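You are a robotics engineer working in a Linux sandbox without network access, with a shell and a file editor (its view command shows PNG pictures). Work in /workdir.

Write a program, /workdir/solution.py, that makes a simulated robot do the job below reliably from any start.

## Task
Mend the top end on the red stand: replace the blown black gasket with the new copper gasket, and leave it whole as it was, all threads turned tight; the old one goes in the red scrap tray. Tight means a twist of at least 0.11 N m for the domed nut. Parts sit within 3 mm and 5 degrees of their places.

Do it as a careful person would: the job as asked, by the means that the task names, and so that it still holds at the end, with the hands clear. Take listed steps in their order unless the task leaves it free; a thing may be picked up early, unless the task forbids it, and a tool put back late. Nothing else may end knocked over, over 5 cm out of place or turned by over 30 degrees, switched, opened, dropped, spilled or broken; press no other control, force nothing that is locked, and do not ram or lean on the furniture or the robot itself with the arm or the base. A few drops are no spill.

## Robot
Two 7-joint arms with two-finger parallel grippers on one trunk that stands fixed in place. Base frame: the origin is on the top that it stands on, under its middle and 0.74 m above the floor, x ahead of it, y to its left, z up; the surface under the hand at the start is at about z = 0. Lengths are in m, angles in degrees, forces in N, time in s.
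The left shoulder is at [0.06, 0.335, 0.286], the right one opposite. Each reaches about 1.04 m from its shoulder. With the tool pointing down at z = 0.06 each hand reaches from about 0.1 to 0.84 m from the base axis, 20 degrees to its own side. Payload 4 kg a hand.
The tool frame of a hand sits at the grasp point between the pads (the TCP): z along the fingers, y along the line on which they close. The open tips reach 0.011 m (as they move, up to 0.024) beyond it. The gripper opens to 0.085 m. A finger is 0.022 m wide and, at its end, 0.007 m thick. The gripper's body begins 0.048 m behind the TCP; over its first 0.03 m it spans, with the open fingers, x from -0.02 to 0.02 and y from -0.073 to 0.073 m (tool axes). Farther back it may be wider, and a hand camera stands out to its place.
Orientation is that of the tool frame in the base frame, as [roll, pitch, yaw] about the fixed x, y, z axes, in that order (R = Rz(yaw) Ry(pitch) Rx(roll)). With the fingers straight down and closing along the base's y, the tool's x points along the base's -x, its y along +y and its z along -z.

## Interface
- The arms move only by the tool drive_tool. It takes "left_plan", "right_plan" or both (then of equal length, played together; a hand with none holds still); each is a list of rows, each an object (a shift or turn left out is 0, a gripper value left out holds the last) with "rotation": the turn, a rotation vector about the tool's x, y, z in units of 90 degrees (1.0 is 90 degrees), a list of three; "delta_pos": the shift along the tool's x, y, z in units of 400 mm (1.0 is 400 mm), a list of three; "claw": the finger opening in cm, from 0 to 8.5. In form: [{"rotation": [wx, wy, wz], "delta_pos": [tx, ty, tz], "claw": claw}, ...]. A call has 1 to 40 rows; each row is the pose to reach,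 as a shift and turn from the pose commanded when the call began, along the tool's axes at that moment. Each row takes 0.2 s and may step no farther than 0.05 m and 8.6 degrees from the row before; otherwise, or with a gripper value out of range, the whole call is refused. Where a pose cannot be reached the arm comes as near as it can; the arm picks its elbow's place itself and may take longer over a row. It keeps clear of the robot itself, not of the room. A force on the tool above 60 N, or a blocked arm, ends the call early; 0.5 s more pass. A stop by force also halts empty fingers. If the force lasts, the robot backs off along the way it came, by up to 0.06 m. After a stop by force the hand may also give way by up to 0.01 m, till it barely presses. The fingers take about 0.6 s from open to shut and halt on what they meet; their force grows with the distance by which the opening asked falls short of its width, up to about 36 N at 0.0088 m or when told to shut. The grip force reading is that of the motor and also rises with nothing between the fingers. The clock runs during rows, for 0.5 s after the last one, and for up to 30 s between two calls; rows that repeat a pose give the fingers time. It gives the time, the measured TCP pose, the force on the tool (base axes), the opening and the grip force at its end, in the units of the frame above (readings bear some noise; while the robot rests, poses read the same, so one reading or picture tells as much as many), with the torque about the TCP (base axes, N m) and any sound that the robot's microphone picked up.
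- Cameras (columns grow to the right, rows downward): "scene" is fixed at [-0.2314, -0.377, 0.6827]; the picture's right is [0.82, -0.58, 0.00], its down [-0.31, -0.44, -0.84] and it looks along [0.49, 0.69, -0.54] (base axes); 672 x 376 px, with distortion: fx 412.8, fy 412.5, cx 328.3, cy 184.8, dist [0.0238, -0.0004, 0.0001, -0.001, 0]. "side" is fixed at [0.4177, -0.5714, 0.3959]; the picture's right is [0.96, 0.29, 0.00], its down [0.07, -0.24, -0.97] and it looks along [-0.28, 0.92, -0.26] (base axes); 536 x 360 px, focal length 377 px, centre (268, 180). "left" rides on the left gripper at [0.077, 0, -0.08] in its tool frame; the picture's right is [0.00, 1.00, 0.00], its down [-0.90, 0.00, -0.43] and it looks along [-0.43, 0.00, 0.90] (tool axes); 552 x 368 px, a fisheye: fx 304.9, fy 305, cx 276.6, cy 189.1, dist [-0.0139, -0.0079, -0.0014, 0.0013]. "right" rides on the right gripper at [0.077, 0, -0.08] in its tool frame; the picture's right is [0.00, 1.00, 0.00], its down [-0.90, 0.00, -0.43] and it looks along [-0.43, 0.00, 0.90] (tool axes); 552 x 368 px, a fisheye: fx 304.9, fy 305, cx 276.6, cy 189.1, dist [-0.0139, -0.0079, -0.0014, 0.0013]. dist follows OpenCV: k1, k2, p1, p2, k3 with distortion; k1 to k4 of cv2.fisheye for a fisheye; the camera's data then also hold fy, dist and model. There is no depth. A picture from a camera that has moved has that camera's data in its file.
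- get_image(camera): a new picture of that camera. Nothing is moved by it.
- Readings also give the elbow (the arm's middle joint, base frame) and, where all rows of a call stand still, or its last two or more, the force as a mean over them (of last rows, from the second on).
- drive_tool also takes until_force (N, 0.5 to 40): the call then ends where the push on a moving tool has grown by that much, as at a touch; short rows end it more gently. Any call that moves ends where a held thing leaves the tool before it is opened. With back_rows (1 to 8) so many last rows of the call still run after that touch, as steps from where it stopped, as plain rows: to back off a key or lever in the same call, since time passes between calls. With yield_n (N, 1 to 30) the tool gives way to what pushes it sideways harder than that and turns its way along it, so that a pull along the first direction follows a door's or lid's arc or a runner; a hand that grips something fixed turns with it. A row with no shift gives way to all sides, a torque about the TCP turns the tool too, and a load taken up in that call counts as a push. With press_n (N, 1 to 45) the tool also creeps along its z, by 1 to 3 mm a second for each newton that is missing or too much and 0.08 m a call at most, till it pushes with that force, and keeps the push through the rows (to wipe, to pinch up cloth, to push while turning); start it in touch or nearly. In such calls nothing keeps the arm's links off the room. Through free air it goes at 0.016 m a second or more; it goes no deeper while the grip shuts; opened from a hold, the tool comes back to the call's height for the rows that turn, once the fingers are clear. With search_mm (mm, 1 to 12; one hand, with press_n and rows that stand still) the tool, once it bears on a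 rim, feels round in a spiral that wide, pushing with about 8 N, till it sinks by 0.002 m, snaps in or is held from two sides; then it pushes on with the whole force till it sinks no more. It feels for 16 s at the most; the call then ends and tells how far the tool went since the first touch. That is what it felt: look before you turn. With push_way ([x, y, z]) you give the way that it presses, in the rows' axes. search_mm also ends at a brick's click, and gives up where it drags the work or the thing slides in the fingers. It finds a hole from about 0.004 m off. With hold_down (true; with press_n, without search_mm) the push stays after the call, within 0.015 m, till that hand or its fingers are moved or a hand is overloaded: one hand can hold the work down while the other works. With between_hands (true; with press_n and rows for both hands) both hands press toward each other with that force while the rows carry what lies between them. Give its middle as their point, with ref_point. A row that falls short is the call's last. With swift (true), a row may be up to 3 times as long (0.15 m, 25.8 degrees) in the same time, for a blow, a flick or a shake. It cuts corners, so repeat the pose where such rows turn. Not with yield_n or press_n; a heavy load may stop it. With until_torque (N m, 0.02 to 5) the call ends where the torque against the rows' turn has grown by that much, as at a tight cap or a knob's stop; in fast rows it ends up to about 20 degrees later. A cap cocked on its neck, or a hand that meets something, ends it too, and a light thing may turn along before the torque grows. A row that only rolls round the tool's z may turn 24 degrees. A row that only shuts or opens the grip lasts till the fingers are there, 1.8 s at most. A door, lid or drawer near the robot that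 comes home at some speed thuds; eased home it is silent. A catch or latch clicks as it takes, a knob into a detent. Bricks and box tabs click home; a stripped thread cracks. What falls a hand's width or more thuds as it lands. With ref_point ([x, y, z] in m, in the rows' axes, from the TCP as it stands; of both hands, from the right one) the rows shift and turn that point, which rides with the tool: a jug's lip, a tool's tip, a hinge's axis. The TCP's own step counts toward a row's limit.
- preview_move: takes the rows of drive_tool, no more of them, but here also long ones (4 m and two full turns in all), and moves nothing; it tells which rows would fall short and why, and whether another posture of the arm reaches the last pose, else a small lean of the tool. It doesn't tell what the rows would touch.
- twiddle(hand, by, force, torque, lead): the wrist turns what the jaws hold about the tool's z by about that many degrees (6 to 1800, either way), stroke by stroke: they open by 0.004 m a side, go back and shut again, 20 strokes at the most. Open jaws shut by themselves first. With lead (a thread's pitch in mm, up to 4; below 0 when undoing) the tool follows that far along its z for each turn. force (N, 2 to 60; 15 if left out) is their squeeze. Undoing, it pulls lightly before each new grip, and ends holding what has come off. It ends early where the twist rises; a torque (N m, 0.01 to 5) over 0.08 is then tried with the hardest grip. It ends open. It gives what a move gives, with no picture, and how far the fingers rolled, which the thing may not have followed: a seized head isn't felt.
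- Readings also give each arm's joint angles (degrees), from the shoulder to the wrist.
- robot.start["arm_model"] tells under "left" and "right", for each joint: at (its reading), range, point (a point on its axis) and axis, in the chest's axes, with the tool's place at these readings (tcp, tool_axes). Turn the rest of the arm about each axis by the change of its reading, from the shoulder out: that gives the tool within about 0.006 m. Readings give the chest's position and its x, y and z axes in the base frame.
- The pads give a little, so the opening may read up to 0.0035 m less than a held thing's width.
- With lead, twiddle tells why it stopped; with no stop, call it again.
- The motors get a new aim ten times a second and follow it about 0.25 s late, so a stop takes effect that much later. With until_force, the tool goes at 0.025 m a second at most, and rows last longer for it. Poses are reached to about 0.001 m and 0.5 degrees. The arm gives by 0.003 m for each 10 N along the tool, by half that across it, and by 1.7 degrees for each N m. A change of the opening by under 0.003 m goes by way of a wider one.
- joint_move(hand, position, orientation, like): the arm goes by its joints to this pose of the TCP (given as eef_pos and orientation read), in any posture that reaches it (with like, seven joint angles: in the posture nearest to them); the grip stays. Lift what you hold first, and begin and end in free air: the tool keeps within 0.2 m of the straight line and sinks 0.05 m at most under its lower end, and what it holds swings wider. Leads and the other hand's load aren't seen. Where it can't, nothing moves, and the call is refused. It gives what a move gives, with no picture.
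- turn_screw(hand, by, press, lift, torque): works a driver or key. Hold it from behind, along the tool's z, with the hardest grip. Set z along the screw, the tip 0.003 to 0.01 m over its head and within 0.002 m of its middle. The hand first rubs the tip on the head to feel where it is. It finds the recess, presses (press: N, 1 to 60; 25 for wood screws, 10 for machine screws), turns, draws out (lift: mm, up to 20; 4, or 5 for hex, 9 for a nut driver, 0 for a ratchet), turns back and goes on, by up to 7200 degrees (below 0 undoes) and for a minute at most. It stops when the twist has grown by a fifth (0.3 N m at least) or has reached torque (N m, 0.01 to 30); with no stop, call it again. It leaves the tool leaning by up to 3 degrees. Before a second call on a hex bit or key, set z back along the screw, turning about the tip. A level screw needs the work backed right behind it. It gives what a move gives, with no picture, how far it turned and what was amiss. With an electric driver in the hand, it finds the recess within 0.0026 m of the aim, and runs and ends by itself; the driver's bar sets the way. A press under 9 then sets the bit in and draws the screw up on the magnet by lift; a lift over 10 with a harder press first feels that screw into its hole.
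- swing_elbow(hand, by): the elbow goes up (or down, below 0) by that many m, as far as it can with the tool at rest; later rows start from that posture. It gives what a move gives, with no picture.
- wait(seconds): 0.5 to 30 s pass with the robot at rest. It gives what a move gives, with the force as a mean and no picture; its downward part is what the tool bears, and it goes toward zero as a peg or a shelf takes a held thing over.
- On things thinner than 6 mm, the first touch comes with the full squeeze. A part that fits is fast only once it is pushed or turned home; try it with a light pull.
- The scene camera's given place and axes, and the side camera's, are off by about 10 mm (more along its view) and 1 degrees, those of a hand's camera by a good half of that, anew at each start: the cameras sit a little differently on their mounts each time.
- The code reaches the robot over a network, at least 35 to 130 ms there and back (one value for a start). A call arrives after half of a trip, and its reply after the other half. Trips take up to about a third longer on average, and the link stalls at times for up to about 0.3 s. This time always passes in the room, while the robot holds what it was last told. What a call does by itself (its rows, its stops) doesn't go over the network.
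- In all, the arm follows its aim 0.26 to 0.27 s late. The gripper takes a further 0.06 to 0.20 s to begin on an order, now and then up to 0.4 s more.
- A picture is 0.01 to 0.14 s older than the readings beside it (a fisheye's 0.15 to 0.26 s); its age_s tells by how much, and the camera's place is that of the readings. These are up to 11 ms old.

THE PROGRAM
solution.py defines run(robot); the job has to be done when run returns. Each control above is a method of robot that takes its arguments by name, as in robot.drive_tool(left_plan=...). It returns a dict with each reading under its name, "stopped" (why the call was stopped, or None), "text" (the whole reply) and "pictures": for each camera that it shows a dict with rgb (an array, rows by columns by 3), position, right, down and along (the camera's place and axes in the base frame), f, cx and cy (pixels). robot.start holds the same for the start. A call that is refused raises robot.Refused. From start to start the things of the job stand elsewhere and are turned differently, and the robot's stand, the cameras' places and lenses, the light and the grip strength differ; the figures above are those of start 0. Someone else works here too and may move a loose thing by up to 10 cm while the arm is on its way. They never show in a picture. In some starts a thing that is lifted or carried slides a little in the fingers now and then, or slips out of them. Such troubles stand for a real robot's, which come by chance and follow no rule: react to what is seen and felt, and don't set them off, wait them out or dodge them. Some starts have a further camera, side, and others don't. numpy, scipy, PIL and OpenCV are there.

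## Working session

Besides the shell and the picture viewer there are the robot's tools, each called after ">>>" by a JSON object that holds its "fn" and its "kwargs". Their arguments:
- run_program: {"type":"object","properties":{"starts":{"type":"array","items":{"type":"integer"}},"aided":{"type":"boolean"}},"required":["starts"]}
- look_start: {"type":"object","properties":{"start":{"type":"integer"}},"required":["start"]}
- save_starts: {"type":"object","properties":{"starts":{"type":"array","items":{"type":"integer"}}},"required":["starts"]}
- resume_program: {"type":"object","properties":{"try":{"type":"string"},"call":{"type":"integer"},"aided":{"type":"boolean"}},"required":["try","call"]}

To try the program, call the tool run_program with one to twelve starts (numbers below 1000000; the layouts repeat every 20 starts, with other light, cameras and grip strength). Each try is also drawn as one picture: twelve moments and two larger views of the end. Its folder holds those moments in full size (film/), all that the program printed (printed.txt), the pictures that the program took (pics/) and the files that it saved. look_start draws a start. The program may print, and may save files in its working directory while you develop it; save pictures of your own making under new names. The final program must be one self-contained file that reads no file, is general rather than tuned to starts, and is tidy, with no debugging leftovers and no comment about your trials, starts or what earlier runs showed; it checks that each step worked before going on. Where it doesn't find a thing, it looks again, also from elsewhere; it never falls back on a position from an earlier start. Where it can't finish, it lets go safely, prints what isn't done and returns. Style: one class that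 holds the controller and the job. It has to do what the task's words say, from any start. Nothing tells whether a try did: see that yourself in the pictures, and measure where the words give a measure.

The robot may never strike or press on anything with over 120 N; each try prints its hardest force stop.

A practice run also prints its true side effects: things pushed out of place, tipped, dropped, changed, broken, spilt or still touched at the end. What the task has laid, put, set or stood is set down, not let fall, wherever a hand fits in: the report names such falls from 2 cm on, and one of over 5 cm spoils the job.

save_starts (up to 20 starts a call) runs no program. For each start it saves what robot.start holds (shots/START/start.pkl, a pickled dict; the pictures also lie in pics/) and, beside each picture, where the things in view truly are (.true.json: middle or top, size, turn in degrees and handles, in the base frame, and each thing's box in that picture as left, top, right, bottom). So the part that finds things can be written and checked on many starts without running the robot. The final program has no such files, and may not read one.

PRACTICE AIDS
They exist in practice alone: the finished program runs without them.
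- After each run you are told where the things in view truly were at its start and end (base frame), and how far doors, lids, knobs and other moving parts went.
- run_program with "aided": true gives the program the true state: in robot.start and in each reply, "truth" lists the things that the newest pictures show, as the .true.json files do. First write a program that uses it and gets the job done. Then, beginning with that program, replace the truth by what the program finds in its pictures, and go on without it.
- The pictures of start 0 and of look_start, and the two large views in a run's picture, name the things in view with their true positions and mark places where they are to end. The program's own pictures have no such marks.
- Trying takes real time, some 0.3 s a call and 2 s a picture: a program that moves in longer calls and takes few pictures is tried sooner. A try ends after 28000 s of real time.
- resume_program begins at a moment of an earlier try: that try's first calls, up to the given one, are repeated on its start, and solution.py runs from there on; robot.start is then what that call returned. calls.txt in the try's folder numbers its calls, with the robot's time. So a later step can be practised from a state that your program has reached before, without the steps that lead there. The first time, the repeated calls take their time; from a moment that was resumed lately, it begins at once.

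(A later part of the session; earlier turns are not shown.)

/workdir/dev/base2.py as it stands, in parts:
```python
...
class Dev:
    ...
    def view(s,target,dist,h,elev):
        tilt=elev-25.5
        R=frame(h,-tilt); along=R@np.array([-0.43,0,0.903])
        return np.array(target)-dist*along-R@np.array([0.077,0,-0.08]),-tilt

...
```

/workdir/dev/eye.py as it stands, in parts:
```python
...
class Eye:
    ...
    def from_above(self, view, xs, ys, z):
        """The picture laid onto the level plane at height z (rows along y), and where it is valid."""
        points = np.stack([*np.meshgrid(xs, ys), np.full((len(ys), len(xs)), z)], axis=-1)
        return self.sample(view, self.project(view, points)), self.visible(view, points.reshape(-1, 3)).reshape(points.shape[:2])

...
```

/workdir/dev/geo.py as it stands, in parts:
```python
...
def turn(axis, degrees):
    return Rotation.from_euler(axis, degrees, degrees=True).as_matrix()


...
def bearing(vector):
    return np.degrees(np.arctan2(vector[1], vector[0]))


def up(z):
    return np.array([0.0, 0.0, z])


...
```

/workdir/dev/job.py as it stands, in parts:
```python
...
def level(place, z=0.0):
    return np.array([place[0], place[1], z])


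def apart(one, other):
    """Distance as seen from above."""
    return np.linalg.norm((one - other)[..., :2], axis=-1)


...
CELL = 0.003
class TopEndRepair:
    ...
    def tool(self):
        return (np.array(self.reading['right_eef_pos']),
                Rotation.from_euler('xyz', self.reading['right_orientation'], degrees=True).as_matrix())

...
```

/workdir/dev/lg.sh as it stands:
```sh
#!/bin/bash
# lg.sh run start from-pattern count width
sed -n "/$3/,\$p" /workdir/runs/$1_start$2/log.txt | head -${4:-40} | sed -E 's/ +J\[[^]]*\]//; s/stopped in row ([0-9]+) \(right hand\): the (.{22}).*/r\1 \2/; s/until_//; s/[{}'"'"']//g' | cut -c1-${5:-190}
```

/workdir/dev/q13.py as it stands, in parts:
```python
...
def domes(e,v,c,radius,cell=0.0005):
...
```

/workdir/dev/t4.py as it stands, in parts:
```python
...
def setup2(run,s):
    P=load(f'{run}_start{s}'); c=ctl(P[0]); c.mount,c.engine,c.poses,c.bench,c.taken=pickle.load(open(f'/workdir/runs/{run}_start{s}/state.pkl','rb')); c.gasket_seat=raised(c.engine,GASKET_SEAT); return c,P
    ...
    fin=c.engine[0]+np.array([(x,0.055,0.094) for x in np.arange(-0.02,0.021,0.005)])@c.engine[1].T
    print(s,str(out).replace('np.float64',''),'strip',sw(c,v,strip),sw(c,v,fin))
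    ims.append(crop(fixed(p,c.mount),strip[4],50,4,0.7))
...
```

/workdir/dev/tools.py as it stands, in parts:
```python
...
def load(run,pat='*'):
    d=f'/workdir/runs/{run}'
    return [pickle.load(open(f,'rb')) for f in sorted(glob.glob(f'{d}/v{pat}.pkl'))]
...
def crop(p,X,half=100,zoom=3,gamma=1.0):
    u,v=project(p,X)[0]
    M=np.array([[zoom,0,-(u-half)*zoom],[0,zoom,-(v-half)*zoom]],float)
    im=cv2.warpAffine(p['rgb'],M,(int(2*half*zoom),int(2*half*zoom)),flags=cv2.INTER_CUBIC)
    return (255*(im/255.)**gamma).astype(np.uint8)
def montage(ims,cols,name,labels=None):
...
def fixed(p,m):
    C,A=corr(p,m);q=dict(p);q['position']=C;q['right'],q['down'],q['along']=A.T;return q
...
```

```bash
cd /workdir; dev/lg.sh 014 61 "= approach(head" 150 175 | grep -v preview | head -130
```

```text
  = approach(head) -> ([285.2,104.4,97.0]/[0.0,0.0,0.3] ([285.2,106.4,156.5] 90.298 0)) 
#162 521.8 take<take_off_head n1 [285.4,106.1,241.2] h90.4 F[0.5,-0.1,0.3] M[0.02,-0.02,0.03] o78.7 g0.2
#163 527.0 feel<take n23 [285.2,106.9,157.0] h90.4 F[0.0,-0.2,0.8] M[0.02,-0.01,0.02] o78.7 g0.1 force: 8.5
#164 528.4 grip<take n2 [285.2,106.8,156.9] h90.0 F[0.4,-0.7,-0.3] M[-0.06,0.28,-0.2] o64.9 g27.5
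#165 529.9 feel<take n5 [285.3,106.4,165.6] h90.0 F[0.1,0.4,-9.5] M[0.0,0.01,0.01] o64.9 g28.1 force: 25
#166 535.5 feel<take n25 [285.6,106.8,261.1] h90.1 F[0.9,0.0,-10.1] M[0.0,-0.05,0.01] o64.9 g28.0 force: 15
   PIC 13 take.see_held
  = see_held() -> True [285.9,103.9,201.7]/[-0.2,-0.2,0.1] rel [-3.1,0.3,59.3]/[179.6,0.2,90.0]
  = take(head [285.2,104.4,97.0]/[0.0,0.0,0.3] ([285.2,106.4,156.5] 90.298 0)) -> True 
  = choose_spot(dict (90.298)) -> ([420.4,103.9,59.5] 90.298 0) 
#170 540.5 travel<set_down n21 [418.7,104.0,89.1] h90.2 F[-0.1,0.6,-10.0] M[-0.03,-0.01,-0.01] o64.9 g27.8
#171 541.4 settle<travel n1 [421.0,103.8,89.8] h90.2 F[0.1,0.4,-8.7] M[0.01,0.04,0.0] o64.9 g27.7
#172 544.2 feel<set_down n12 [422.4,103.6,59.5] h90.2 F[-0.8,0.3,-7.3] M[0.0,-0.05,-0.02] o64.9 g27.6 force: 8 STOP r11 force on the tool chan
#173 545.3 grip<release n2 [422.4,103.7,59.7] h90.3 F[0.2,0.3,-0.7] M[-0.01,-0.01,-0.01] o78.9 g0.2
  = set_down(head dict (90.298) 0.065 8) -> True 
#176 547.2 travel<approach n6 [423.7,103.3,143.8] h90.2 F[0.0,-0.2,-0.2] M[0.0,0.01,0.0] o78.9 g0.0
#177 548.0 settle<travel n1 [422.6,102.8,144.5] h90.3 F[-0.3,0.2,-0.7] M[0.01,0.0,-0.03] o78.9 g0.1
   PIC 14 take_off_head.approach
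  = spot(head [422.5,100.6,0.1] 0.030) -> [422.3,100.9,-0.7]/[0.0,0.0,0.4] 
  = approach(head) -> ([422.3,100.9,-0.7]/[0.0,0.0,0.4] ([422.2,102.9,58.8] 90.379 0)) 
#182 552.5 travel<approach n17 [285.8,35.4,219.4] h90.2 F[-0.1,-0.1,-0.3] M[0.0,0.02,0.0] o36.1 g0.1
#183 553.2 settle<travel n1 [285.9,34.2,219.5] h90.3 F[-0.9,0.3,-0.4] M[0.0,0.01,-0.01] o36.1 g0.0
   PIC 15 scrap_old_gasket.approach
  = spot(old gasket [285.4,103.9,96.0] 0.030) -> [285.2,104.8,96.6]/[0.0,0.0,-0.0] 
  = approach(old gasket) -> ([285.2,104.8,96.6]/[0.0,0.0,-0.0] ([285.2,35.4,114.1] 89.997 15)) 
#186 554.2 take<scrap_old_gasket n1 [285.6,35.4,219.4] h90.3 F[0.0,-0.9,-1.1] M[-0.01,-0.04,0.0] o36.1 g0.0
#187 560.3 feel<take n28 [285.8,35.4,113.9] h90.3 F[-0.5,0.3,-0.2] M[0.01,0.03,-0.01] o36.1 g0.0 force: 4.0
   PIC 16 scrap_old_gasket.take
#189 561.6 grip<take n2 [285.7,35.2,113.8] h90.2 F[0.3,0.0,-1.0] M[0.04,-0.01,0.03] o21.8 g27.5
#190 563.0 feel<take n4 [285.7,35.6,126.1] h90.2 F[-1.0,-0.4,0.0] M[-0.05,-0.02,0.01] o21.8 g28.1 force: 16
#191 568.4 feel<take n24 [285.5,35.3,216.3] h90.3 F[-1.1,0.7,-0.4] M[0.0,-0.01,0.0] o21.8 g28.2 force: 6
   PIC 17 take.see_held
  = see_held() -> True [285.0,104.2,198.1]/[-0.4,-0.0,0.2] rel [61.9,-0.2,35.3]/[164.7,-0.1,90.1]
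  = take(old gasket [285.2,104.8,96.6]/[0.0,0.0,-0.0] ([285.2,35.4,114.1] 89.997 15)) -> True 
#195 574.1 travel<lay_in_tray n25 [273.2,-108.4,62.0] h81.6 F[-0.6,-0.9,0.6] M[-0.03,-0.01,-0.01] o21.8 g27.8
#196 574.9 settle<travel n1 [273.3,-108.3,62.2] h81.6 F[0.4,-0.2,0.6] M[0.01,-0.03,-0.01] o21.8 g27.8
#197 575.7 settle<travel n1 [273.1,-106.8,61.4] h81.0 F[0.2,0.2,-0.3] M[-0.01,0.04,0.01] o21.8 g28.1
   PIC 18 scrap_old_gasket.lay_in_tray
  = spot(scrap tray [280.3,-57.9,0.0] 0.030) -> [279.5,-59.5,0.0]/[0.0,0.0,-8.8] 
#199 578.4 feel<lay_in_tray n12 [272.8,-106.4,30.0] h81.0 F[-0.9,-0.4,-0.2] M[0.01,-0.01,-0.01] o21.8 g28.2 force: 3 STOP r10 force on the tool chan
#200 579.8 grip<release n2 [272.7,-106.5,29.9] h81.0 F[0.1,0.7,-0.2] M[-0.01,-0.01,0.03] o35.5 g0.0
#201 581.3 lay_in_tray<scrap_old_gasket n5 [272.7,-106.8,110.1] h81.1 F[0.7,-0.2,0.3] M[0.0,-0.01,0.02] o35.5 g0.1
  = lay_in_tray() -> None 
   PIC 19 scrap_old_gasket
  = spot(scrap tray [279.5,-59.5,0.0] 0.030) -> [281.9,-58.6,0.0]/[0.0,0.0,-8.8] 
  = spot(old gasket [283.3,-38.2,12.2] 0.030) -> [283.7,-38.1,3.5]/[0.4,0.1,-9.0] 
  = in_tray([283.7,-38.1,3.5]/[0.4,0.1,-9.0]) -> True 
#205 586.3 travel<approach n20 [414.8,-128.4,126.9] h89.5 F[0.1,0.4,-0.7] M[0.0,-0.04,0.03] o35.5 g0.0
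#206 587.0 settle<travel n1 [413.4,-129.2,128.2] h89.6 F[0.5,-0.8,0.4] M[-0.03,0.0,0.01] o35.5 g0.0
#207 587.8 settle<travel n1 [414.2,-129.3,128.2] h90.1 F[-0.8,0.5,0.1] M[-0.01,0.03,-0.02] o35.5 g0.0
   PIC 20 put_on_new_gasket.approach
  = spot(new gasket [414.0,-59.8,25.0] 0.030) -> [415.2,-60.9,19.8]/[0.0,0.0,0.1] 
  = approach(new gasket) -> ([415.2,-60.9,19.8]/[0.0,0.0,0.1] ([415.3,-130.3,37.2] 90.128 15)) 
#210 589.0 take<put_on_new_gasket n2 [415.2,-131.0,126.6] h90.1 F[0.2,-0.7,-0.3] M[-0.01,-0.01,-0.02] o35.5 g0.1
#211 589.7 settle<take n1 [416.1,-130.7,127.8] h90.0 F[0.0,0.2,0.8] M[-0.03,-0.02,-0.01] o35.5 g0.0
#212 590.5 settle<take n1 [415.1,-130.2,127.8] h90.6 F[0.3,0.0,-0.5] M[-0.03,0.01,0.02] o35.5 g0.0
#213 595.9 feel<take n24 [414.7,-130.4,38.5] h90.6 F[0.0,0.6,-0.4] M[-0.01,0.04,0.0] o35.5 g0.1 force: 4.0
#214 597.2 grip<take n2 [414.5,-130.3,38.4] h90.6 F[-0.5,0.7,0.1] M[0.01,-0.01,-0.01] o21.7 g28.0
#215 598.6 feel<take n4 [415.1,-129.8,49.8] h90.6 F[-0.6,-0.4,-0.2] M[0.01,0.0,-0.01] o21.7 g27.5 force: 16
   PIC 21 take.see_held
  = see_held() -> True [415.4,-59.7,31.4]/[0.0,-0.1,-0.5] rel [62.9,0.9,35.9]/[165.0,0.2,91.0]
  = take(new gasket [415.2,-60.9,19.8]/[0.0,0.0,0.1] ([415.3,-130.3,37.2] 90.128 15)) -> True 
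#219 605.0 travel<lower_onto_studs n28 [284.5,33.7,215.5] h91.5 F[-0.6,-0.2,-0.7] M[0.04,0.01,0.02] o21.7 g28.0
#220 605.7 settle<travel n1 [284.7,33.6,215.7] h90.8 F[0.1,-0.3,0.0] M[-0.01,-0.04,-0.04] o21.7 g28.4
#221 606.5 settle<travel n1 [285.1,34.2,214.8] h91.6 F[-0.3,0.8,0.0] M[-0.02,0.0,0.02] o21.7 g28.0
   PIC 22 lower_onto_studs.see_held
  = see_held() -> True [284.5,104.3,197.2]/[0.0,-0.3,0.5] rel [63.0,1.1,35.2]/[164.9,0.2,91.0]
#223 607.5 lower_onto_studs<put_on_new_gasket n2 [285.2,34.3,211.6] h91.5 F[-0.8,0.2,0.2] M[-0.03,0.0,0.0] o21.7 g27.7
#224 613.4 feel<lower_onto_studs n27 [284.8,33.9,114.1] h91.5 F[0.7,-0.3,0.6] M[0.01,0.0,-0.03] o21.7 g27.8 force: 3.0 STOP r26 force on the tool chan
   PIC 23 lower_onto_studs.see_held
  = see_held() -> True [284.2,104.0,96.9]/[0.2,-0.2,0.3] rel [63.1,1.0,34.9]/[165.0,0.2,91.1]
#226 614.7 grip<release n2 [285.2,34.7,114.1] h91.5 F[0.1,-0.3,-0.3] M[0.02,-0.01,0.06] o35.5 g0.1
  = lower_onto_studs([284.8,104.1,96.0]/[0.0,0.0,0.1] 0.021 3) -> True 
#229 616.7 travel<approach n7 [284.0,34.9,220.7] h90.4 F[-0.3,-0.1,0.1] M[-0.01,0.02,0.0] o35.5 g0.0
#230 617.5 settle<travel n1 [284.3,35.1,220.7] h90.2 F[-0.1,-0.5,0.1] M[0.0,0.02,0.03] o35.5 g0.1
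#231 618.3 settle<travel n1 [283.4,34.2,219.6] h90.4 F[-0.9,-0.7,0.2] M[0.01,-0.01,0.01] o35.5 g0.0
   PIC 24 put_on_new_gasket.approach
  = spot(new gasket [284.2,104.0,96.9] 0.030) -> [284.8,103.4,96.4]/[0.0,0.0,0.6] 
  = approach(new gasket) -> ([284.8,103.4,96.4]/[0.0,0.0,0.6] ([285.5,34.0,113.8] 90.600 15)) 
#236 622.5 travel<approach n17 [422.5,103.3,144.0] h90.5 F[-0.1,-0.5,0.0] M[0.01,-0.02,0.01] o78.8 g0.0
   PIC 25 put_on_head.approach
  = spot(head [422.3,100.9,-0.7] 0.030) -> [422.6,101.4,-0.6]/[0.0,0.0,0.4] 
  = approach(head) -> ([422.6,101.4,-0.6]/[0.0,0.0,0.4] ([422.6,103.4,58.9] 90.375 0)) 
#239 623.7 take<put_on_head n1 [422.3,103.3,143.8] h90.5 F[0.7,-0.2,0.4] M[-0.03,0.03,0.0] o78.8 g0.0
#240 628.9 feel<take n23 [423.4,103.4,58.8] h90.5 F[0.5,0.0,0.0] M[0.0,0.0,-0.01] o78.8 g0.1 force: 8.5
#241 630.3 grip<take n2 [422.9,103.5,59.1] h90.5 F[-2.6,0.9,0.8] M[0.04,-0.19,-0.06] o65.0 g27.4
#242 631.6 feel<take n4 [423.5,104.0,71.2] h90.5 F[0.9,0.6,-10.3] M[-0.02,-0.04,0.02] o65.0 g28.0 force: 25
   PIC 26 take.see_held
  = see_held() -> True [423.6,101.3,11.8]/[-0.1,-0.1,0.4] rel [-2.6,-0.0,59.4]/[180.0,0.0,90.1]
  = take(head [422.6,101.4,-0.6]/[0.0,0.0,0.4] ([422.6,103.4,58.9] 90.375 0)) -> True 
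#246 637.0 travel<lower_onto_studs n23 [285.2,105.7,255.5] h90.5 F[0.3,0.4,-10.3] M[-0.02,0.04,0.01] o65.0 g28.0
#247 637.8 settle<travel n1 [285.6,106.5,256.4] h90.5 F[-0.1,-0.5,-10.9] M[-0.04,-0.03,-0.02] o65.0 g27.7
   PIC 27 lower_onto_studs.see_held
  = see_held() -> True [285.8,104.3,197.3]/[-0.2,-0.1,0.3] rel [-2.1,0.1,59.1]/[179.9,0.0,90.2]
#249 638.8 lower_onto_studs<put_on_head n2 [285.0,105.7,253.3] h90.5 F[-0.7,0.6,-9.4] M[-0.03,-0.01,-0.02] o65.0 g27.8
#250 645.0 feel<lower_onto_studs n27 [285.1,106.7,156.5] h90.5 F[0.4,0.5,-8.0] M[0.07,-0.01,0.01] o65.0 g27.9 force: 8.0 STOP r27 force on the tool chan
   PIC 28 lower_onto_studs.see_held
  = see_held() -> True [285.0,104.6,97.6]/[-0.0,0.0,0.3] rel [-2.1,-0.1,58.9]/[180.0,-0.0,90.2]
#252 646.8 grip<release n2 [284.4,105.9,156.4] h90.5 F[0.4,-0.1,0.2] M[-0.01,-0.01,-0.02] o78.7 g0.0
  = lower_onto_studs([285.4,103.9,97.0]/[0.0,0.0,0.3] 0.065 8) -> True 
#255 648.6 travel<approach n6 [285.3,106.4,241.4] h90.5 F[0.0,1.0,0.7] M[0.0,0.02,0.03] o78.7 g0.0
#256 649.4 settle<travel n1 [285.1,106.6,242.6] h90.5 F[0.9,0.1,-0.3] M[0.03,-0.02,0.03] o78.7 g0.0
   PIC 29 put_on_head.approach
  = spot(head [285.0,104.6,97.6] 0.030) -> [285.3,104.4,97.4]/[0.0,0.0,0.5] 
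  = approach(head) -> ([285.3,104.4,97.4]/[0.0,0.0,0.5] ([285.2,106.4,156.9] 90.469 0)) 
#260 654.4 travel<fetch_nut n19 [174.9,140.0,79.8] h149.8 F[-0.6,-0.1,-0.8] M[-0.01,0.01,0.02] o29.9 g0.2
   PIC 30 put_on_nut.fetch_nut
  = domes([174.8,139.6,0.0] 0.012) -> ([175.8,139.1,0.0]) 
#263 656.1 travel<fetch_nut n5 [174.8,139.8,47.5] h149.8 F[1.0,0.4,-0.2] M[-0.02,0.0,0.02] o29.9 g0.1
#264 656.9 settle<travel n1 [174.3,139.8,47.8] h150.2 F[0.2,0.0,0.6] M[0.04,-0.06,0.02] o29.9 g0.1
#265 658.8 feel<fetch_nut n7 [174.1,140.1,28.5] h150.2 F[-0.6,-0.3,0.3] M[-0.02,0.0,-0.01] o29.9 g0.1 force: 6
#266 660.0 grip<fetch_nut n2 [174.1,140.1,28.4] h150.2 F[0.5,0.6,-0.4] M[-0.01,0.01,0.0] o13.8 g28.0
  = fetch_nut(nut 1) -> True stud=[309.6,75.1,0.0] low=-89.672 high=210.328 place=[174.8,139.6,0.0] heading=150.000 gleam=[0.5,-0.5,0.0]
#268 665.2 travel<start_nut n23 [310.7,76.5,220.6] h-149.6 F[0.4,-0.8,-0.5] M[0.01,0.0,0.0] o13.8 g27.5
#269 666.0 settle<travel n1 [309.5,76.0,219.4] h-149.6 F[1.0,0.7,-0.5] M[-0.01,0.01,0.01] o13.8 g27.4
#270 666.8 settle<travel n1 [310.0,74.5,219.6] h-149.6 F[-0.3,1.5,-0.8] M[-0.03,0.0,0.06] o13.8 g27.6
#271 668.3 feel<start_nut n6 [308.8,75.6,209.3] h-149.5 F[-0.4,3.9,-0.2] M[0.0,0.02,-0.02] o13.8 g27.8 force: 3 STOP r5 force on the tool chan
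  = start_nut(nut 1) -> True 
#272 669.0 run_down<put_on_nut n1 [308.8,75.6,209.3] h-149.5 F[0.3,3.3,-0.2] M[0.02,0.0,0.0] o13.8 g28.1
#273 673.9 run_down<put_on_nut n13 [309.1,75.5,208.3] h-89.6 F[-2.6,4.6,0.6] M[0.19,0.04,0.0] o13.8 g27.6 torque: 0.1
#274 680.4 run_down<put_on_nut n16 [308.8,75.6,207.8] h-149.7 F[-0.8,2.9,-0.1] M[0.04,0.08,-0.02] o13.8 g27.8
#275 685.0 run_down<put_on_nut n13 [309.0,75.6,207.1] h-90.0 F[-0.8,3.0,0.5] M[0.15,0.05,0.03] o13.8 g27.8 torque: 0.1
#276 686.4 feel<run_down n3 [309.0,75.6,207.1] h-90.1 F[-2.3,1.3,-1.2] M[-0.02,0.02,-0.02] o13.8 g27.4 force: 5 STOP r3 force on the tool chan
#277 692.5 run_down<put_on_nut n16 [309.2,76.1,207.5] h-149.4 F[-1.3,3.1,-0.5] M[0.04,0.0,0.04] o13.8 g28.0
#278 697.0 run_down<put_on_nut n13 [308.9,76.2,206.2] h-89.8 F[0.0,2.7,1.2] M[0.11,-0.03,-0.05] o13.8 g28.1 torque: 0.1
#279 703.0 run_down<put_on_nut n16 [308.5,75.6,205.7] h-149.4 F[-1.3,3.0,0.4] M[0.04,0.02,0.02] o13.8 g28.0
#280 707.5 run_down<put_on_nut n13 [309.1,75.2,204.9] h-89.6 F[-2.2,1.2,2.9] M[0.1,0.01,0.01] o13.8 g27.7 torque: 0.1
#281 713.7 run_down<put_on_nut n16 [309.5,75.9,203.8] h-149.4 F[-0.5,3.5,0.4] M[0.09,0.05,0.03] o13.8 g28.0
#282 718.5 run_down<put_on_nut n13 [309.0,76.0,203.1] h-89.7 F[0.3,3.3,-0.4] M[0.09,-0.06,-0.02] o13.8 g27.7 torque: 0.1
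#283 724.6 run_down<put_on_nut n16 [308.9,75.6,203.5] h-149.5 F[-1.1,2.8,-0.4] M[0.05,-0.02,0.01] o13.8 g27.9
```

```bash
cd /workdir; sed -E 's/ +J\[[^]]*\]//; s/stopped in row ([0-9]+) \(right hand\): the (.{22}).*/r\1 \2/' runs/016_start47/log.txt | grep -v "PIC\|settle" | cut -c1-165 | head -60
```

```text
TRUTH try 0.0 0.0195 tab [('blown bl', [0.269, 0.023, 0.005], 0, -90.0, [0.004, 0.006])]
#2 566.9  n5 [269.9,-28.2,49.7] h90.2 F[0.5,0.0,-0.4] M[0.0,0.01,0.0] o27.5 g0.1
#5 570.5 feel n11 [267.9,-27.9,27.7] h89.7 F[-0.7,0.2,1.9] M[-0.03,0.01,-0.01] o27.5 g0.1 {'until_force': 3} STOP r8 force on the tool chan
#6 571.3  n1 [268.0,-27.7,27.7] h89.7 F[-0.5,-0.8,1.0] M[-0.02,-0.05,0.03] o27.5 g0.1
#7 577.1 grip n2 [268.2,-27.1,29.1] h89.7 F[0.2,-0.2,3.7] M[0.01,-0.03,-0.03] o20.3 g0.4
TRUTH gripped [('blown bl', [0.268, 0.024, 0.005], 0, -90.0, [0.004, 0.006])]
#9 578.7  n5 [268.9,-27.3,42.8] h89.7 F[-0.1,-0.5,1.4] M[0.01,-0.01,0.04] o19.3 g0.0
TRUTH lifted [('blown bl', [0.268, 0.024, 0.005], 0, -90.0, [0.004, 0.006])]
#11 580.4 feel n6 [269.0,-27.6,29.3] h89.7 F[0.2,-0.4,0.2] M[0.03,0.01,0.01] o19.3 g0.0 {'until_force': 2} STOP r5 force on the tool chan
#12 581.6 grip n2 [268.4,-28.4,29.6] h89.7 F[0.7,0.3,-0.1] M[0.02,0.0,0.04] o27.7 g0.1
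#13 582.9  n4 [268.6,-27.2,59.8] h89.7 F[-0.2,-0.1,0.4] M[0.0,-0.01,0.0] o27.7 g0.1
TRUTH try 0.0015 0.0195 tab [('blown bl', [0.268, 0.024, 0.005], 0, -90.0, [0.004, 0.006])]
#15 584.2  n3 [267.2,-26.8,49.9] h89.7 F[0.2,0.0,0.2] M[-0.01,-0.01,0.01] o27.7 g0.1
#18 587.8 feel n11 [267.5,-28.2,27.7] h90.2 F[-0.4,-0.6,1.5] M[0.02,0.0,0.0] o27.7 g0.5 {'until_force': 3} STOP r8 force on the tool chan
#19 588.5  n1 [268.2,-27.3,27.7] h90.3 F[0.0,-1.2,5.9] M[-0.04,0.11,0.0] o28.0 g1.0
#20 589.9 grip n2 [268.4,-26.5,29.1] h90.3 F[-0.5,-0.9,8.5] M[0.02,0.06,-0.02] o18.2 g1.3
TRUTH gripped [('blown bl', [0.269, 0.025, 0.005], 0, -91.0, [0.004, 0.006])]
#22 591.5  n5 [268.1,-27.1,40.7] h90.3 F[0.5,1.3,-1.2] M[-0.02,-0.03,0.01] o19.5 g0.0
TRUTH lifted [('blown bl', [0.269, 0.025, 0.005], 0, -91.0, [0.004, 0.006])]
#24 593.1 feel n6 [269.1,-27.6,29.2] h90.3 F[0.3,-0.3,1.1] M[-0.02,0.03,0.0] o19.5 g0.1 {'until_force': 2} STOP r5 force on the tool chan
#25 594.4 grip n2 [268.4,-26.7,29.5] h90.3 F[0.2,1.0,0.1] M[-0.01,-0.03,0.01] o27.5 g0.1
#26 595.9  n4 [269.4,-27.9,60.7] h90.3 F[0.2,0.5,-0.6] M[0.02,0.01,-0.02] o27.5 g0.0
TRUTH try 0.003 0.0195 tab [('blown bl', [0.269, 0.025, 0.005], 0, -91.0, [0.004, 0.006])]
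#28 597.2  n3 [268.2,-27.2,50.1] h89.5 F[-0.3,0.8,0.4] M[0.03,-0.04,-0.03] o27.5 g0.1
#31 600.9 feel n11 [267.8,-25.5,27.7] h89.0 F[0.5,-0.7,0.3] M[0.0,-0.02,0.01] o27.5 g0.6 {'until_force': 3} STOP r8 force on the tool chan
#32 601.8  n2 [267.8,-25.4,27.6] h89.0 F[0.0,-0.8,6.9] M[-0.05,0.1,0.01] o27.5 g0.5
#33 603.0 grip n2 [267.8,-24.8,28.4] h89.0 F[0.0,-0.5,7.1] M[0.02,0.05,-0.02] o19.7 g1.5
TRUTH gripped [('blown bl', [0.268, 0.025, 0.005], 0, -91.0, [0.004, 0.006])]
#35 604.6  n5 [268.0,-25.2,39.1] h89.0 F[-0.4,0.3,0.5] M[-0.01,0.0,-0.01] o19.4 g0.0
TRUTH lifted [('blown bl', [0.268, 0.025, 0.005], 0, -91.0, [0.004, 0.006])]
#37 606.1 feel n6 [267.0,-25.1,29.5] h89.0 F[-0.6,-0.9,1.7] M[-0.03,0.0,0.0] o19.4 g0.0 {'until_force': 2} STOP r4 force on the tool chan
#38 607.7 grip n2 [267.0,-25.6,29.5] h89.0 F[-0.1,0.4,0.2] M[-0.03,-0.01,0.01] o27.4 g0.1
#39 609.1  n4 [267.6,-26.6,60.7] h89.0 F[-0.4,0.0,-0.6] M[0.01,-0.02,0.0] o27.4 g0.0
TRUTH try 0.0015 0.017 tab [('blown bl', [0.268, 0.025, 0.005], 0, -90.0, [0.004, 0.006])]
#41 610.3  n3 [267.6,-26.5,50.4] h90.0 F[0.4,-1.1,-0.1] M[0.0,0.0,0.0] o27.4 g0.0
#42 612.4 feel n11 [267.1,-26.0,27.6] h90.0 F[0.5,-1.1,0.7] M[0.0,0.05,0.0] o27.4 g0.2 {'until_force': 3} STOP r7 force on the tool chan
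#43 613.1  n1 [267.5,-26.2,27.5] h90.0 F[-1.2,1.4,3.4] M[-0.02,0.08,0.0] o28.2 g0.6
#44 614.5 grip n2 [267.9,-26.2,28.9] h89.9 F[-0.2,0.0,8.4] M[0.01,0.01,0.01] o17.6 g1.8
TRUTH gripped [('blown bl', [0.268, 0.025, 0.005], 0, -91.0, [0.004, 0.006])]
#46 616.1  n5 [268.2,-26.4,42.5] h89.9 F[0.1,0.6,0.1] M[0.0,0.0,0.0] o16.7 g0.0
TRUTH lifted [('blown bl', [0.268, 0.025, 0.005], 0, -91.0, [0.004, 0.006])]
#48 617.7 feel n6 [268.6,-27.2,29.8] h90.0 F[0.5,0.3,1.4] M[-0.04,0.03,-0.02] o16.7 g0.6 {'until_force': 2} STOP r5 force on the tool chan
#49 619.1 grip n2 [267.8,-26.4,29.4] h89.9 F[0.0,0.3,-0.6] M[-0.02,0.02,0.0] o27.8 g0.1
#50 620.5  n4 [267.9,-26.1,59.4] h90.0 F[0.3,-0.2,0.2] M[0.04,-0.01,0.0] o27.8 g0.0
TRUTH try 0.0015 0.0 tab [('blown bl', [0.268, 0.025, 0.005], 0, -91.0, [0.004, 0.006])]
#52 621.7  n3 [266.8,-27.4,49.2] h89.1 F[0.2,-0.9,0.7] M[0.01,-0.01,0.01] o27.8 g0.0
#55 625.2 feel n11 [267.3,-25.8,27.5] h88.7 F[0.3,0.2,0.5] M[0.0,0.0,0.01] o27.8 g0.1 {'until_force': 3} STOP r7 force on the tool chan
#56 626.0  n1 [266.8,-26.3,27.5] h88.7 F[0.5,-0.5,3.2] M[-0.04,0.01,0.03] o27.8 g0.0
#57 627.4 grip n2 [266.9,-25.5,29.2] h88.8 F[0.8,0.8,6.4] M[0.01,0.0,-0.03] o0.0 g18.8
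TRUTH gripped [('blown bl', [0.268, 0.026, 0.005], 0, -91.0, [0.004, 0.006])]
#59 628.6  n5 [265.9,-27.1,31.1] h88.8 F[0.5,-0.3,0.5] M[-0.02,-0.03,-0.02] o0.0 g23.0  STOP r3 held thing left the to
TRUTH lifted [('blown bl', [0.267, 0.025, 0.005], 0, -91.0, [0.004, 0.006])]
#61 629.7 feel n6 [267.0,-27.2,29.4] h88.8 F[-0.1,-0.1,0.4] M[0.0,0.02,0.02] o0.0 g19.1 {'until_force': 2} STOP r3 force on the tool chan
#62 630.9 grip n2 [266.9,-27.2,29.3] h88.8 F[-0.3,-0.9,0.0] M[-0.01,0.04,0.05] o27.8 g0.0
#63 632.3  n4 [267.4,-27.3,59.8] h88.7 F[0.3,-0.2,0.5] M[0.01,-0.02,-0.03] o27.8 g0.1
TRUTH try 0.0015 0.068 wide [('blown bl', [0.268, 0.025, 0.005], 0, -91.0, [0.004, 0.006])]
#65 633.9  n5 [269.4,35.1,49.9] h88.8 F[-0.2,0.4,0.8] M[0.02,0.02,-0.01] o77.3 g0.0
#67 637.2 feel n11 [267.3,35.6,17.7] h89.3 F[1.0,-0.5,1.2] M[-0.03,-0.06,-0.03] o77.5 g0.5 {'until_force': 3} STOP r10 force on the tool chan
#68 638.0  n1 [267.7,35.6,17.6] h89.3 F[-0.8,-0.9,2.9] M[0.03,-0.03,0.0] o77.5 g0.1
#69 639.4 grip n2 [267.7,36.0,21.3] h89.3 F[-0.8,-0.8,11.2] M[0.01,0.06,0.0] o69.6 g4.2
```

```bash
cd /workdir/dev; cat > t5.py <<'E'
from t4 import *
# dome views: collect
import re
N=[]
for s in (31,39,47,48,57,60,61,64):
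    c,P=setup2('014',s)
    for i,p in enumerate(P):
        if p['tag'].endswith(('park_nut','fetch_nut')) and p['truth']:
            t=np.array(p['right_eef_pos']); nuts=[np.array(x['centre']) for x in p['truth'] if 'domed' in x['name'] and apart(np.array(x['centre']),t)<0.006 and x['centre'][2]<0.02]
            if nuts: N.append((s,i,level(nuts[0])))
pickle.dump(N,open('N14.pkl','wb')); print(len(N))
ims=[];lab=[]
for s,i,n in N:
    c,P=setup2('014',s) if not ims or s!=last else (c,P); last=s
    v=view(c,P[i]); d=c.domes(v,n,0.012)
    if len(ims)<40:
        ims.append(crop(fixed(P[i],c.mount),n+up(0.012),50,1.6,1)); lab.append(f'{s}.{i} '+(str(((d[0]-n)[:2]*1e3).round(1)) if d else 'NONE'))
    if not d: print(s,i,'none')
montage(ims,8,'a',lab)
E
python t5.py
```

```text
45
61 8 none
61 32 none
61 35 none
```

View /workdir/pics/a.png

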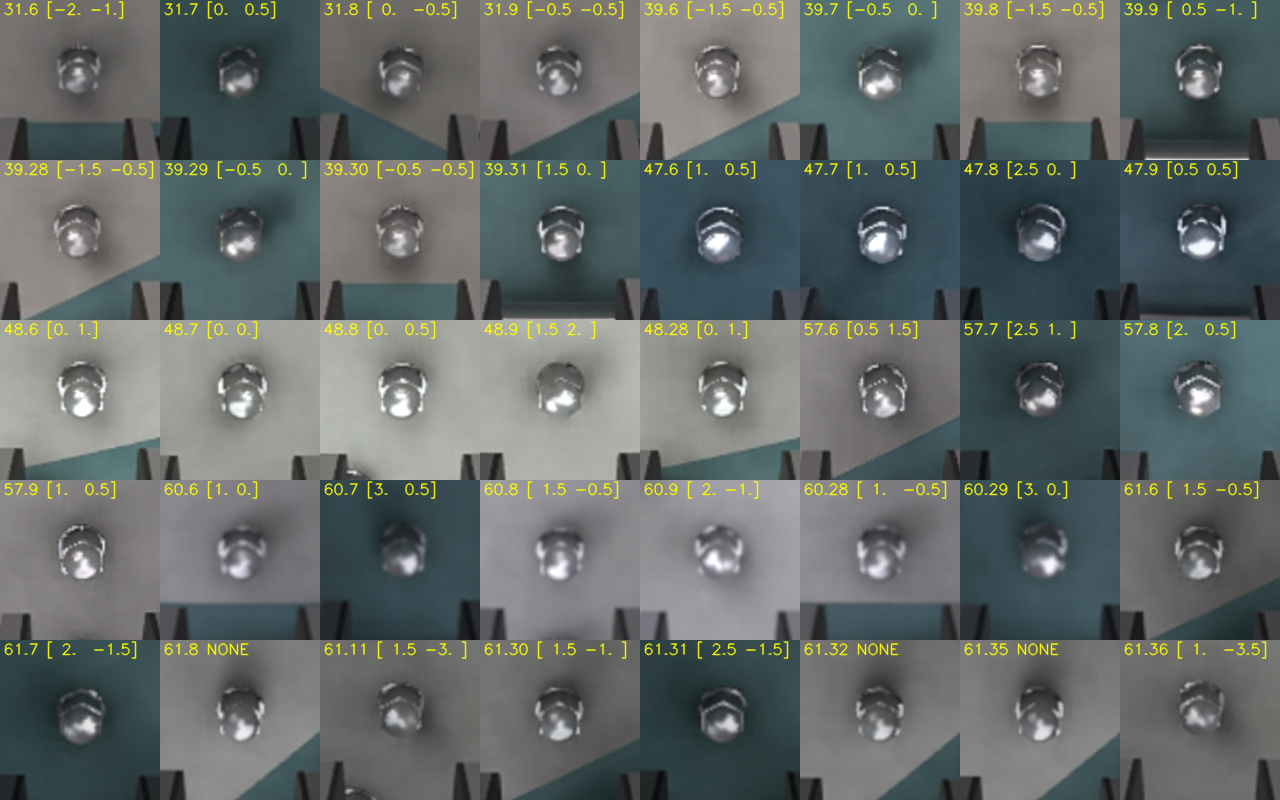

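```bash
cd /workdir/dev; cat > t6.py <<'E'
from t4 import *
def blobs(self, view, near, radius, cell=0.0005, z=0.009, dbg=False):
    grid = np.arange(-radius - 0.02, radius + 0.02, cell)
    image, valid = self.from_above(view, level(near, z), grid)
    distance = np.hypot(*np.mgrid[-40:41, -40:41]) * cell
    def mean(values, inner, outer):
        ring = ((distance >= inner) & (distance < outer)).astype(np.float32)
        return cv2.filter2D(values, -1, ring / ring.sum())
    shade = cv2.GaussianBlur(np.log(image.mean(2).clip(0) + 0.05), (0, 0), 1)
    busy = (np.minimum(np.hypot(*np.gradient(shade)) / 0.06, 1) * valid).astype(np.float32)
    inner, outer = mean(busy, 0, 0.009), mean(busy, 0.011, 0.017)
    merit = inner - outer
    peaks = (merit == ndimage.maximum_filter(merit, 25)) & (merit > 0.15) & ndimage.binary_erosion(valid, iterations=10)
    out = [(level(near + [grid[column], grid[row], 0]), inner[row, column], outer[row, column]) for row, column in np.argwhere(peaks)]
    return sorted((o for o in out if apart(o[0], near) < radius), key=lambda o: apart(o[0], near))
if __name__=='__main__':
  N=pickle.load(open('N14.pkl','rb')); last=None; E=[]
  for s,i,n in N:
    if s!=last: c,P=setup2('014',s); last=s
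    v=view(c,P[i]); d=blobs(c,v,n,0.012)
    h=bearing(c.tool()[1][:,1])+90
    if d: e=(d[0][0]-n)@turn('z',h)*1e3; E.append([*e[:2],d[0][1],d[0][2]])
    else: print(s,i,'none')
  E=np.array(E); print(E.mean(0).round(2),E.std(0).round(2),E.min(0).round(2),E.max(0).round(2))
  # high views
  for s in (31,39,47,48,57,60,61,64):
    c,P=setup2('014',s)
    for i,p in enumerate(P):
        if p['right_eef_pos'][2]>0.28 and i>5:
            v=view(c,p); nuts=[np.array(x['centre']) for x in p['truth'] if 'domed' in x['name'] and x['centre'][2]<0.02]
            t=time.time(); d=blobs(c,v,c.engine[0],0.2); t=time.time()-t
            def g(pl): return ndimage.map_coordinates(c.bench['ground'],((pl-c.bench['points'][0,0])[1::-1]/CELL)[:,None],order=1)[0]
            hit=[(round(min(apart(o[0],n) for n in nuts)*1e3,1) if nuts else 99,round(float(o[1]),2),round(float(o[2]),2),round(g(o[0])*1e3)) for o in d]
            print(s,i,p['tag'][-12:],len(nuts),'T',[h for h in hit if h[0]<5],'F',[h[1:] for h in hit if h[0]>=5 and h[3]>2],len(hit),round(t,1))
E
python t6.py | sed 's/np.float64//g' | cut -c1-250 | head -70
```

```text
[2.13 0.01 0.85 0.23] [1.37 0.63 0.04 0.02] [-2.   -2.    0.71  0.2 ] [4.5  1.11 0.92 0.27]
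39 32 nd.look_from 0 T [] F [(0.32, 0.1, 5), (0.23, 0.06, 38), (0.3, 0.07, 37), (0.61, 0.25, 4), (0.33, 0.13, 14), (0.68, 0.28, 14), (0.48, 0.26, 55), (0.53, 0.29, 57), (0.62, 0.37, 59), (0.73, 0.29, 24), (0.45, 0.15, 51), (0.41, 0.22, 75), (0.82, 0.
61 9 nd.look_from 3 T [((0.4), 0.79, 0.13, 32), ((2.1), 0.84, 0.24, 47), ((0.7), 0.6, 0.16, 47)] F [(0.37, 0.15, 11), (0.64, 0.22, 21), (0.69, 0.22, 65), (0.34, 0.19, 10), (0.43, 0.18, 24), (0.83, 0.23, 41), (0.83, 0.38, 42), (0.42, 0.1, 26), (0.8, 0
61 10 nd.look_from 3 T [((2.8), 0.67, 0.14, 30), ((1.5), 0.75, 0.13, 46)] F [(0.37, 0.09, 19), (0.38, 0.17, 27), (0.4, 0.14, 26), (0.68, 0.16, 44), (0.27, 0.12, 43), (0.48, 0.09, 85), (0.64, 0.21, 48), (0.41, 0.16, 17), (0.2, 0.05, 72)] 26 1.3
61 33 nd.look_from 2 T [((0.4), 0.71, 0.13, 47), ((0.7), 0.76, 0.15, 44)] F [(0.35, 0.15, 13), (0.48, 0.28, 6), (0.57, 0.18, 21), (0.67, 0.19, 64), (0.4, 0.19, 23), (0.68, 0.24, 74), (0.83, 0.3, 41), (0.38, 0.15, 26), (0.39, 0.09, 26), (0.83, 0.46, 4
61 34 nd.look_from 2 T [((1.1), 0.64, 0.13, 47), ((2.9), 0.66, 0.13, 44)] F [(0.38, 0.09, 18), (0.37, 0.17, 26), (0.46, 0.14, 25), (0.67, 0.32, 18), (0.67, 0.17, 45), (0.36, 0.2, 5), (0.3, 0.13, 43), (0.35, 0.12, 76), (0.31, 0.13, 98), (0.6, 0.28, 73
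61 37 nd.look_from 0 T [] F [(0.58, 0.12, 35), (0.63, 0.08, 33), (0.35, 0.14, 19), (0.38, 0.16, 33), (0.7, 0.4, 52), (0.72, 0.43, 53), (0.67, 0.21, 57), (0.48, 0.32, 52), (0.4, 0.18, 46), (0.59, 0.23, 73), (0.82, 0.19, 67), (0.47, 0.2, 64), (0.5, 0.2
```

```bash
cd /workdir/dev; cat > t7.py <<'E'
from t4 import *
def domes(self, view, near, radius, cell=0.0005):
    grid = np.arange(-radius - 0.02, radius + 0.02, cell)
    image, valid = self.from_above(view, level(near, 0.016), grid)
    white = image.min(2)
    distance = np.hypot(*np.mgrid[-40:41, -40:41]) * cell
    def mean(values, inner, outer):
        ring = ((distance >= inner) & (distance < outer)).astype(np.float32)
        return cv2.filter2D(values, -1, ring / ring.sum())
    light = cv2.GaussianBlur(white, (0, 0), 12) + 0.02
    gleam = (cv2.GaussianBlur(white, (0, 0), 4) - mean(white, 0.005, 0.008)) / light
    slope = np.hypot(*np.gradient(cv2.GaussianBlur(white, (0, 0), 1))) * valid / light
    a,b = mean(slope, 0, 0.008), mean(slope, 0.016, 0.02)
    peaks = (gleam == ndimage.maximum_filter(gleam, 25)) & (gleam > 0.1) & ndimage.binary_erosion(valid, iterations=10)
    out = [(level(near + [grid[column], grid[row], 0]), *(round(float(x[row,column]),3) for x in (gleam,a,a/b))) for row, column in np.argwhere(peaks)]
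    return sorted((o for o in out if apart(o[0], near) < radius), key=lambda o: apart(o[0], near))
N=pickle.load(open('N14.pkl','rb')); last=None; E=[]
for s,i,n in N:
    if s!=last: c,P=setup2('014',s); last=s
    v=view(c,P[i]); d=domes(c,v,n,0.012); E.append(d[0][1:]) 
    if len(d)>1 or s==61: print(s,i,[(round(apart(o[0],n)*1e3,1),*o[1:]) for o in d])
E=np.array(E); print(np.sort(E,axis=0)[:8].T)
for s in (31,39,47,48,57,60,61,64):
    c,P=setup2('014',s)
    for i,p in enumerate(P):
        if p['right_eef_pos'][2]>0.28 and (i>5 or i==2):
            v=view(c,p); nuts=[np.array(x['centre']) for x in p['truth'] if 'domed' in x['name'] and x['centre'][2]<0.02]
            d=domes(c,v,c.engine[0],0.2)
            hit=[(round(min(apart(o[0],n) for n in nuts)*1e3,1) if nuts else 99,*o[1:]) for o in d]
            print(s,i,p['tag'][-12:],len(nuts),'T',[h for h in hit if h[0]<5],'F',[h[1:] for h in hit if h[0]>=5 and h[1]>0.25 and h[2]>0.035 and h[3]>3],len(hit))
E
python t7.py | sed 's/np.float64//g' | cut -c1-250 | head -70
```

```text
48 6 [((1.0), 0.465, 0.075, 4.9), ((11.6), 0.104, 0.042, 3.96)]
48 7 [((0.0), 0.51, 0.076, 10.156), ((10.3), 0.119, 0.049, 4.901)]
48 28 [((1.0), 0.547, 0.079, 5.109), ((11.6), 0.162, 0.054, 5.31)]
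61 6 [((1.6), 0.629, 0.083, 3.741)]
61 7 [((2.5), 1.168, 0.152, 15.297)]
61 8 [((2.2), 0.476, 0.067, 3.181), ((10.1), 0.203, 0.049, 2.461)]
61 11 [((3.4), 0.557, 0.077, 9.522)]
61 30 [((1.8), 0.63, 0.087, 3.78)]
61 31 [((2.9), 1.179, 0.151, 15.569)]
61 32 [((2.2), 0.453, 0.062, 2.903), ((8.6), 0.114, 0.053, 5.472), ((10.1), 0.111, 0.046, 2.129)]
61 35 [((2.2), 0.485, 0.068, 3.181), ((9.6), 0.17, 0.051, 3.023)]
61 36 [((3.6), 0.502, 0.083, 11.024)]
[[0.394 0.394 0.414 0.426 0.436 0.44  0.444 0.453]
 [0.062 0.067 0.067 0.068 0.07  0.07  0.07  0.071]
 [2.903 3.181 3.181 3.54  3.741 3.78  4.094 4.264]]
31 2 ne.look_from 0 T [] F [(0.263, 0.04, 5.612), (0.689, 0.095, 9.836), (0.762, 0.103, 9.763), (0.26, 0.044, 4.2), (0.398, 0.081, 3.808)] 49
39 2 ne.look_from 0 T [] F [(0.777, 0.102, 8.578), (0.675, 0.09, 8.512), (0.399, 0.081, 3.913)] 57
39 32 nd.look_from 0 T [] F [(0.742, 0.091, 15.904), (0.678, 0.085, 10.291), (0.399, 0.06, 3.528), (0.284, 0.039, 4.0), (0.473, 0.073, 3.54), (0.613, 0.088, 15.257), (0.645, 0.071, 4.632), (0.429, 0.059, 4.796)] 74
47 2 ne.look_from 0 T [] F [(0.737, 0.107, 7.148), (0.261, 0.042, 4.223), (0.526, 0.08, 5.864), (0.313, 0.055, 3.535), (0.387, 0.081, 5.632)] 77
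48 2 ne.look_from 0 T [] F [(0.266, 0.041, 5.728), (0.725, 0.096, 11.806), (0.611, 0.084, 7.516), (0.637, 0.098, 9.064), (0.29, 0.051, 4.316), (0.355, 0.075, 3.332)] 69
57 2 ne.look_from 0 T [] F [(0.292, 0.042, 3.458), (0.715, 0.106, 12.751), (0.558, 0.081, 8.185), (0.267, 0.046, 4.205), (0.304, 0.051, 3.749), (0.316, 0.048, 3.111), (0.368, 0.08, 3.297)] 57
60 2 ne.look_from 0 T [] F [(0.597, 0.09, 9.517), (0.715, 0.107, 10.899), (0.339, 0.05, 3.04)] 53
61 2 ne.look_from 0 T [] F [(0.619, 0.092, 8.515), (0.759, 0.114, 11.595), (0.394, 0.053, 3.556), (0.348, 0.063, 3.19), (0.355, 0.078, 3.144)] 57
61 9 nd.look_from 3 T [((2.9), 0.507, 0.061, 6.41), ((2.5), 0.934, 0.097, 7.112), ((2.7), 0.424, 0.043, 6.47)] F [(0.812, 0.111, 4.134), (0.895, 0.118, 8.793), (0.265, 0.041, 5.418), (0.393, 0.06, 3.819), (0.389, 0.064, 3.723), (0.331, 0.048, 5.816),
61 10 nd.look_from 3 T [((2.9), 0.466, 0.05, 8.106), ((3.1), 0.135, 0.029, 6.198), ((2.7), 0.419, 0.06, 11.931)] F [(0.923, 0.121, 6.265), (0.63, 0.081, 8.98), (0.499, 0.061, 5.523), (0.258, 0.04, 3.691), (0.281, 0.044, 8.879)] 74
61 33 nd.look_from 2 T [((2.7), 0.412, 0.046, 8.509), ((3.5), 0.403, 0.059, 10.168)] F [(0.823, 0.112, 4.13), (0.887, 0.117, 9.923), (0.277, 0.041, 4.918), (0.299, 0.049, 3.911), (0.38, 0.052, 6.755), (0.397, 0.071, 3.428), (0.437, 0.068, 3.253), (0.
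61 34 nd.look_from 2 T [((3.1), 0.395, 0.05, 9.99), ((3.2), 0.478, 0.052, 10.63)] F [(0.936, 0.124, 5.886), (0.635, 0.084, 9.288), (0.258, 0.041, 4.014), (0.455, 0.066, 5.269), (0.365, 0.064, 3.097), (0.589, 0.066, 4.134)] 78
61 37 nd.look_from 0 T [] F [(0.827, 0.119, 11.482), (0.647, 0.074, 6.518), (0.337, 0.056, 3.401), (0.426, 0.077, 3.413), (0.512, 0.077, 4.326), (0.302, 0.045, 3.603), (0.442, 0.058, 4.444), (0.606, 0.07, 4.969)] 91
64 2 ne.look_from 0 T [] F [(0.264, 0.04, 5.764), (0.545, 0.075, 9.893), (0.473, 0.062, 5.484), (0.507, 0.069, 8.15), (0.273, 0.051, 4.231), (0.358, 0.073, 3.481)] 72/workdir/dev/t7.py:15: RuntimeWarning: divide by zero encountered in divide
  out = [(level(near + [grid[column], grid[row], 0]), *(round(float(x[row,column]),3) for x in (gleam,a,a/b))) for row, column in np.argwhere(peaks)]
/workdir/dev/t7.py:15: RuntimeWarning: invalid value encountered in divide
  out = [(level(near + [grid[column], grid[row], 0]), *(round(float(x[row,column]),3) for x in (gleam,a,a/b))) for row, column in np.argwhere(peaks)]
```

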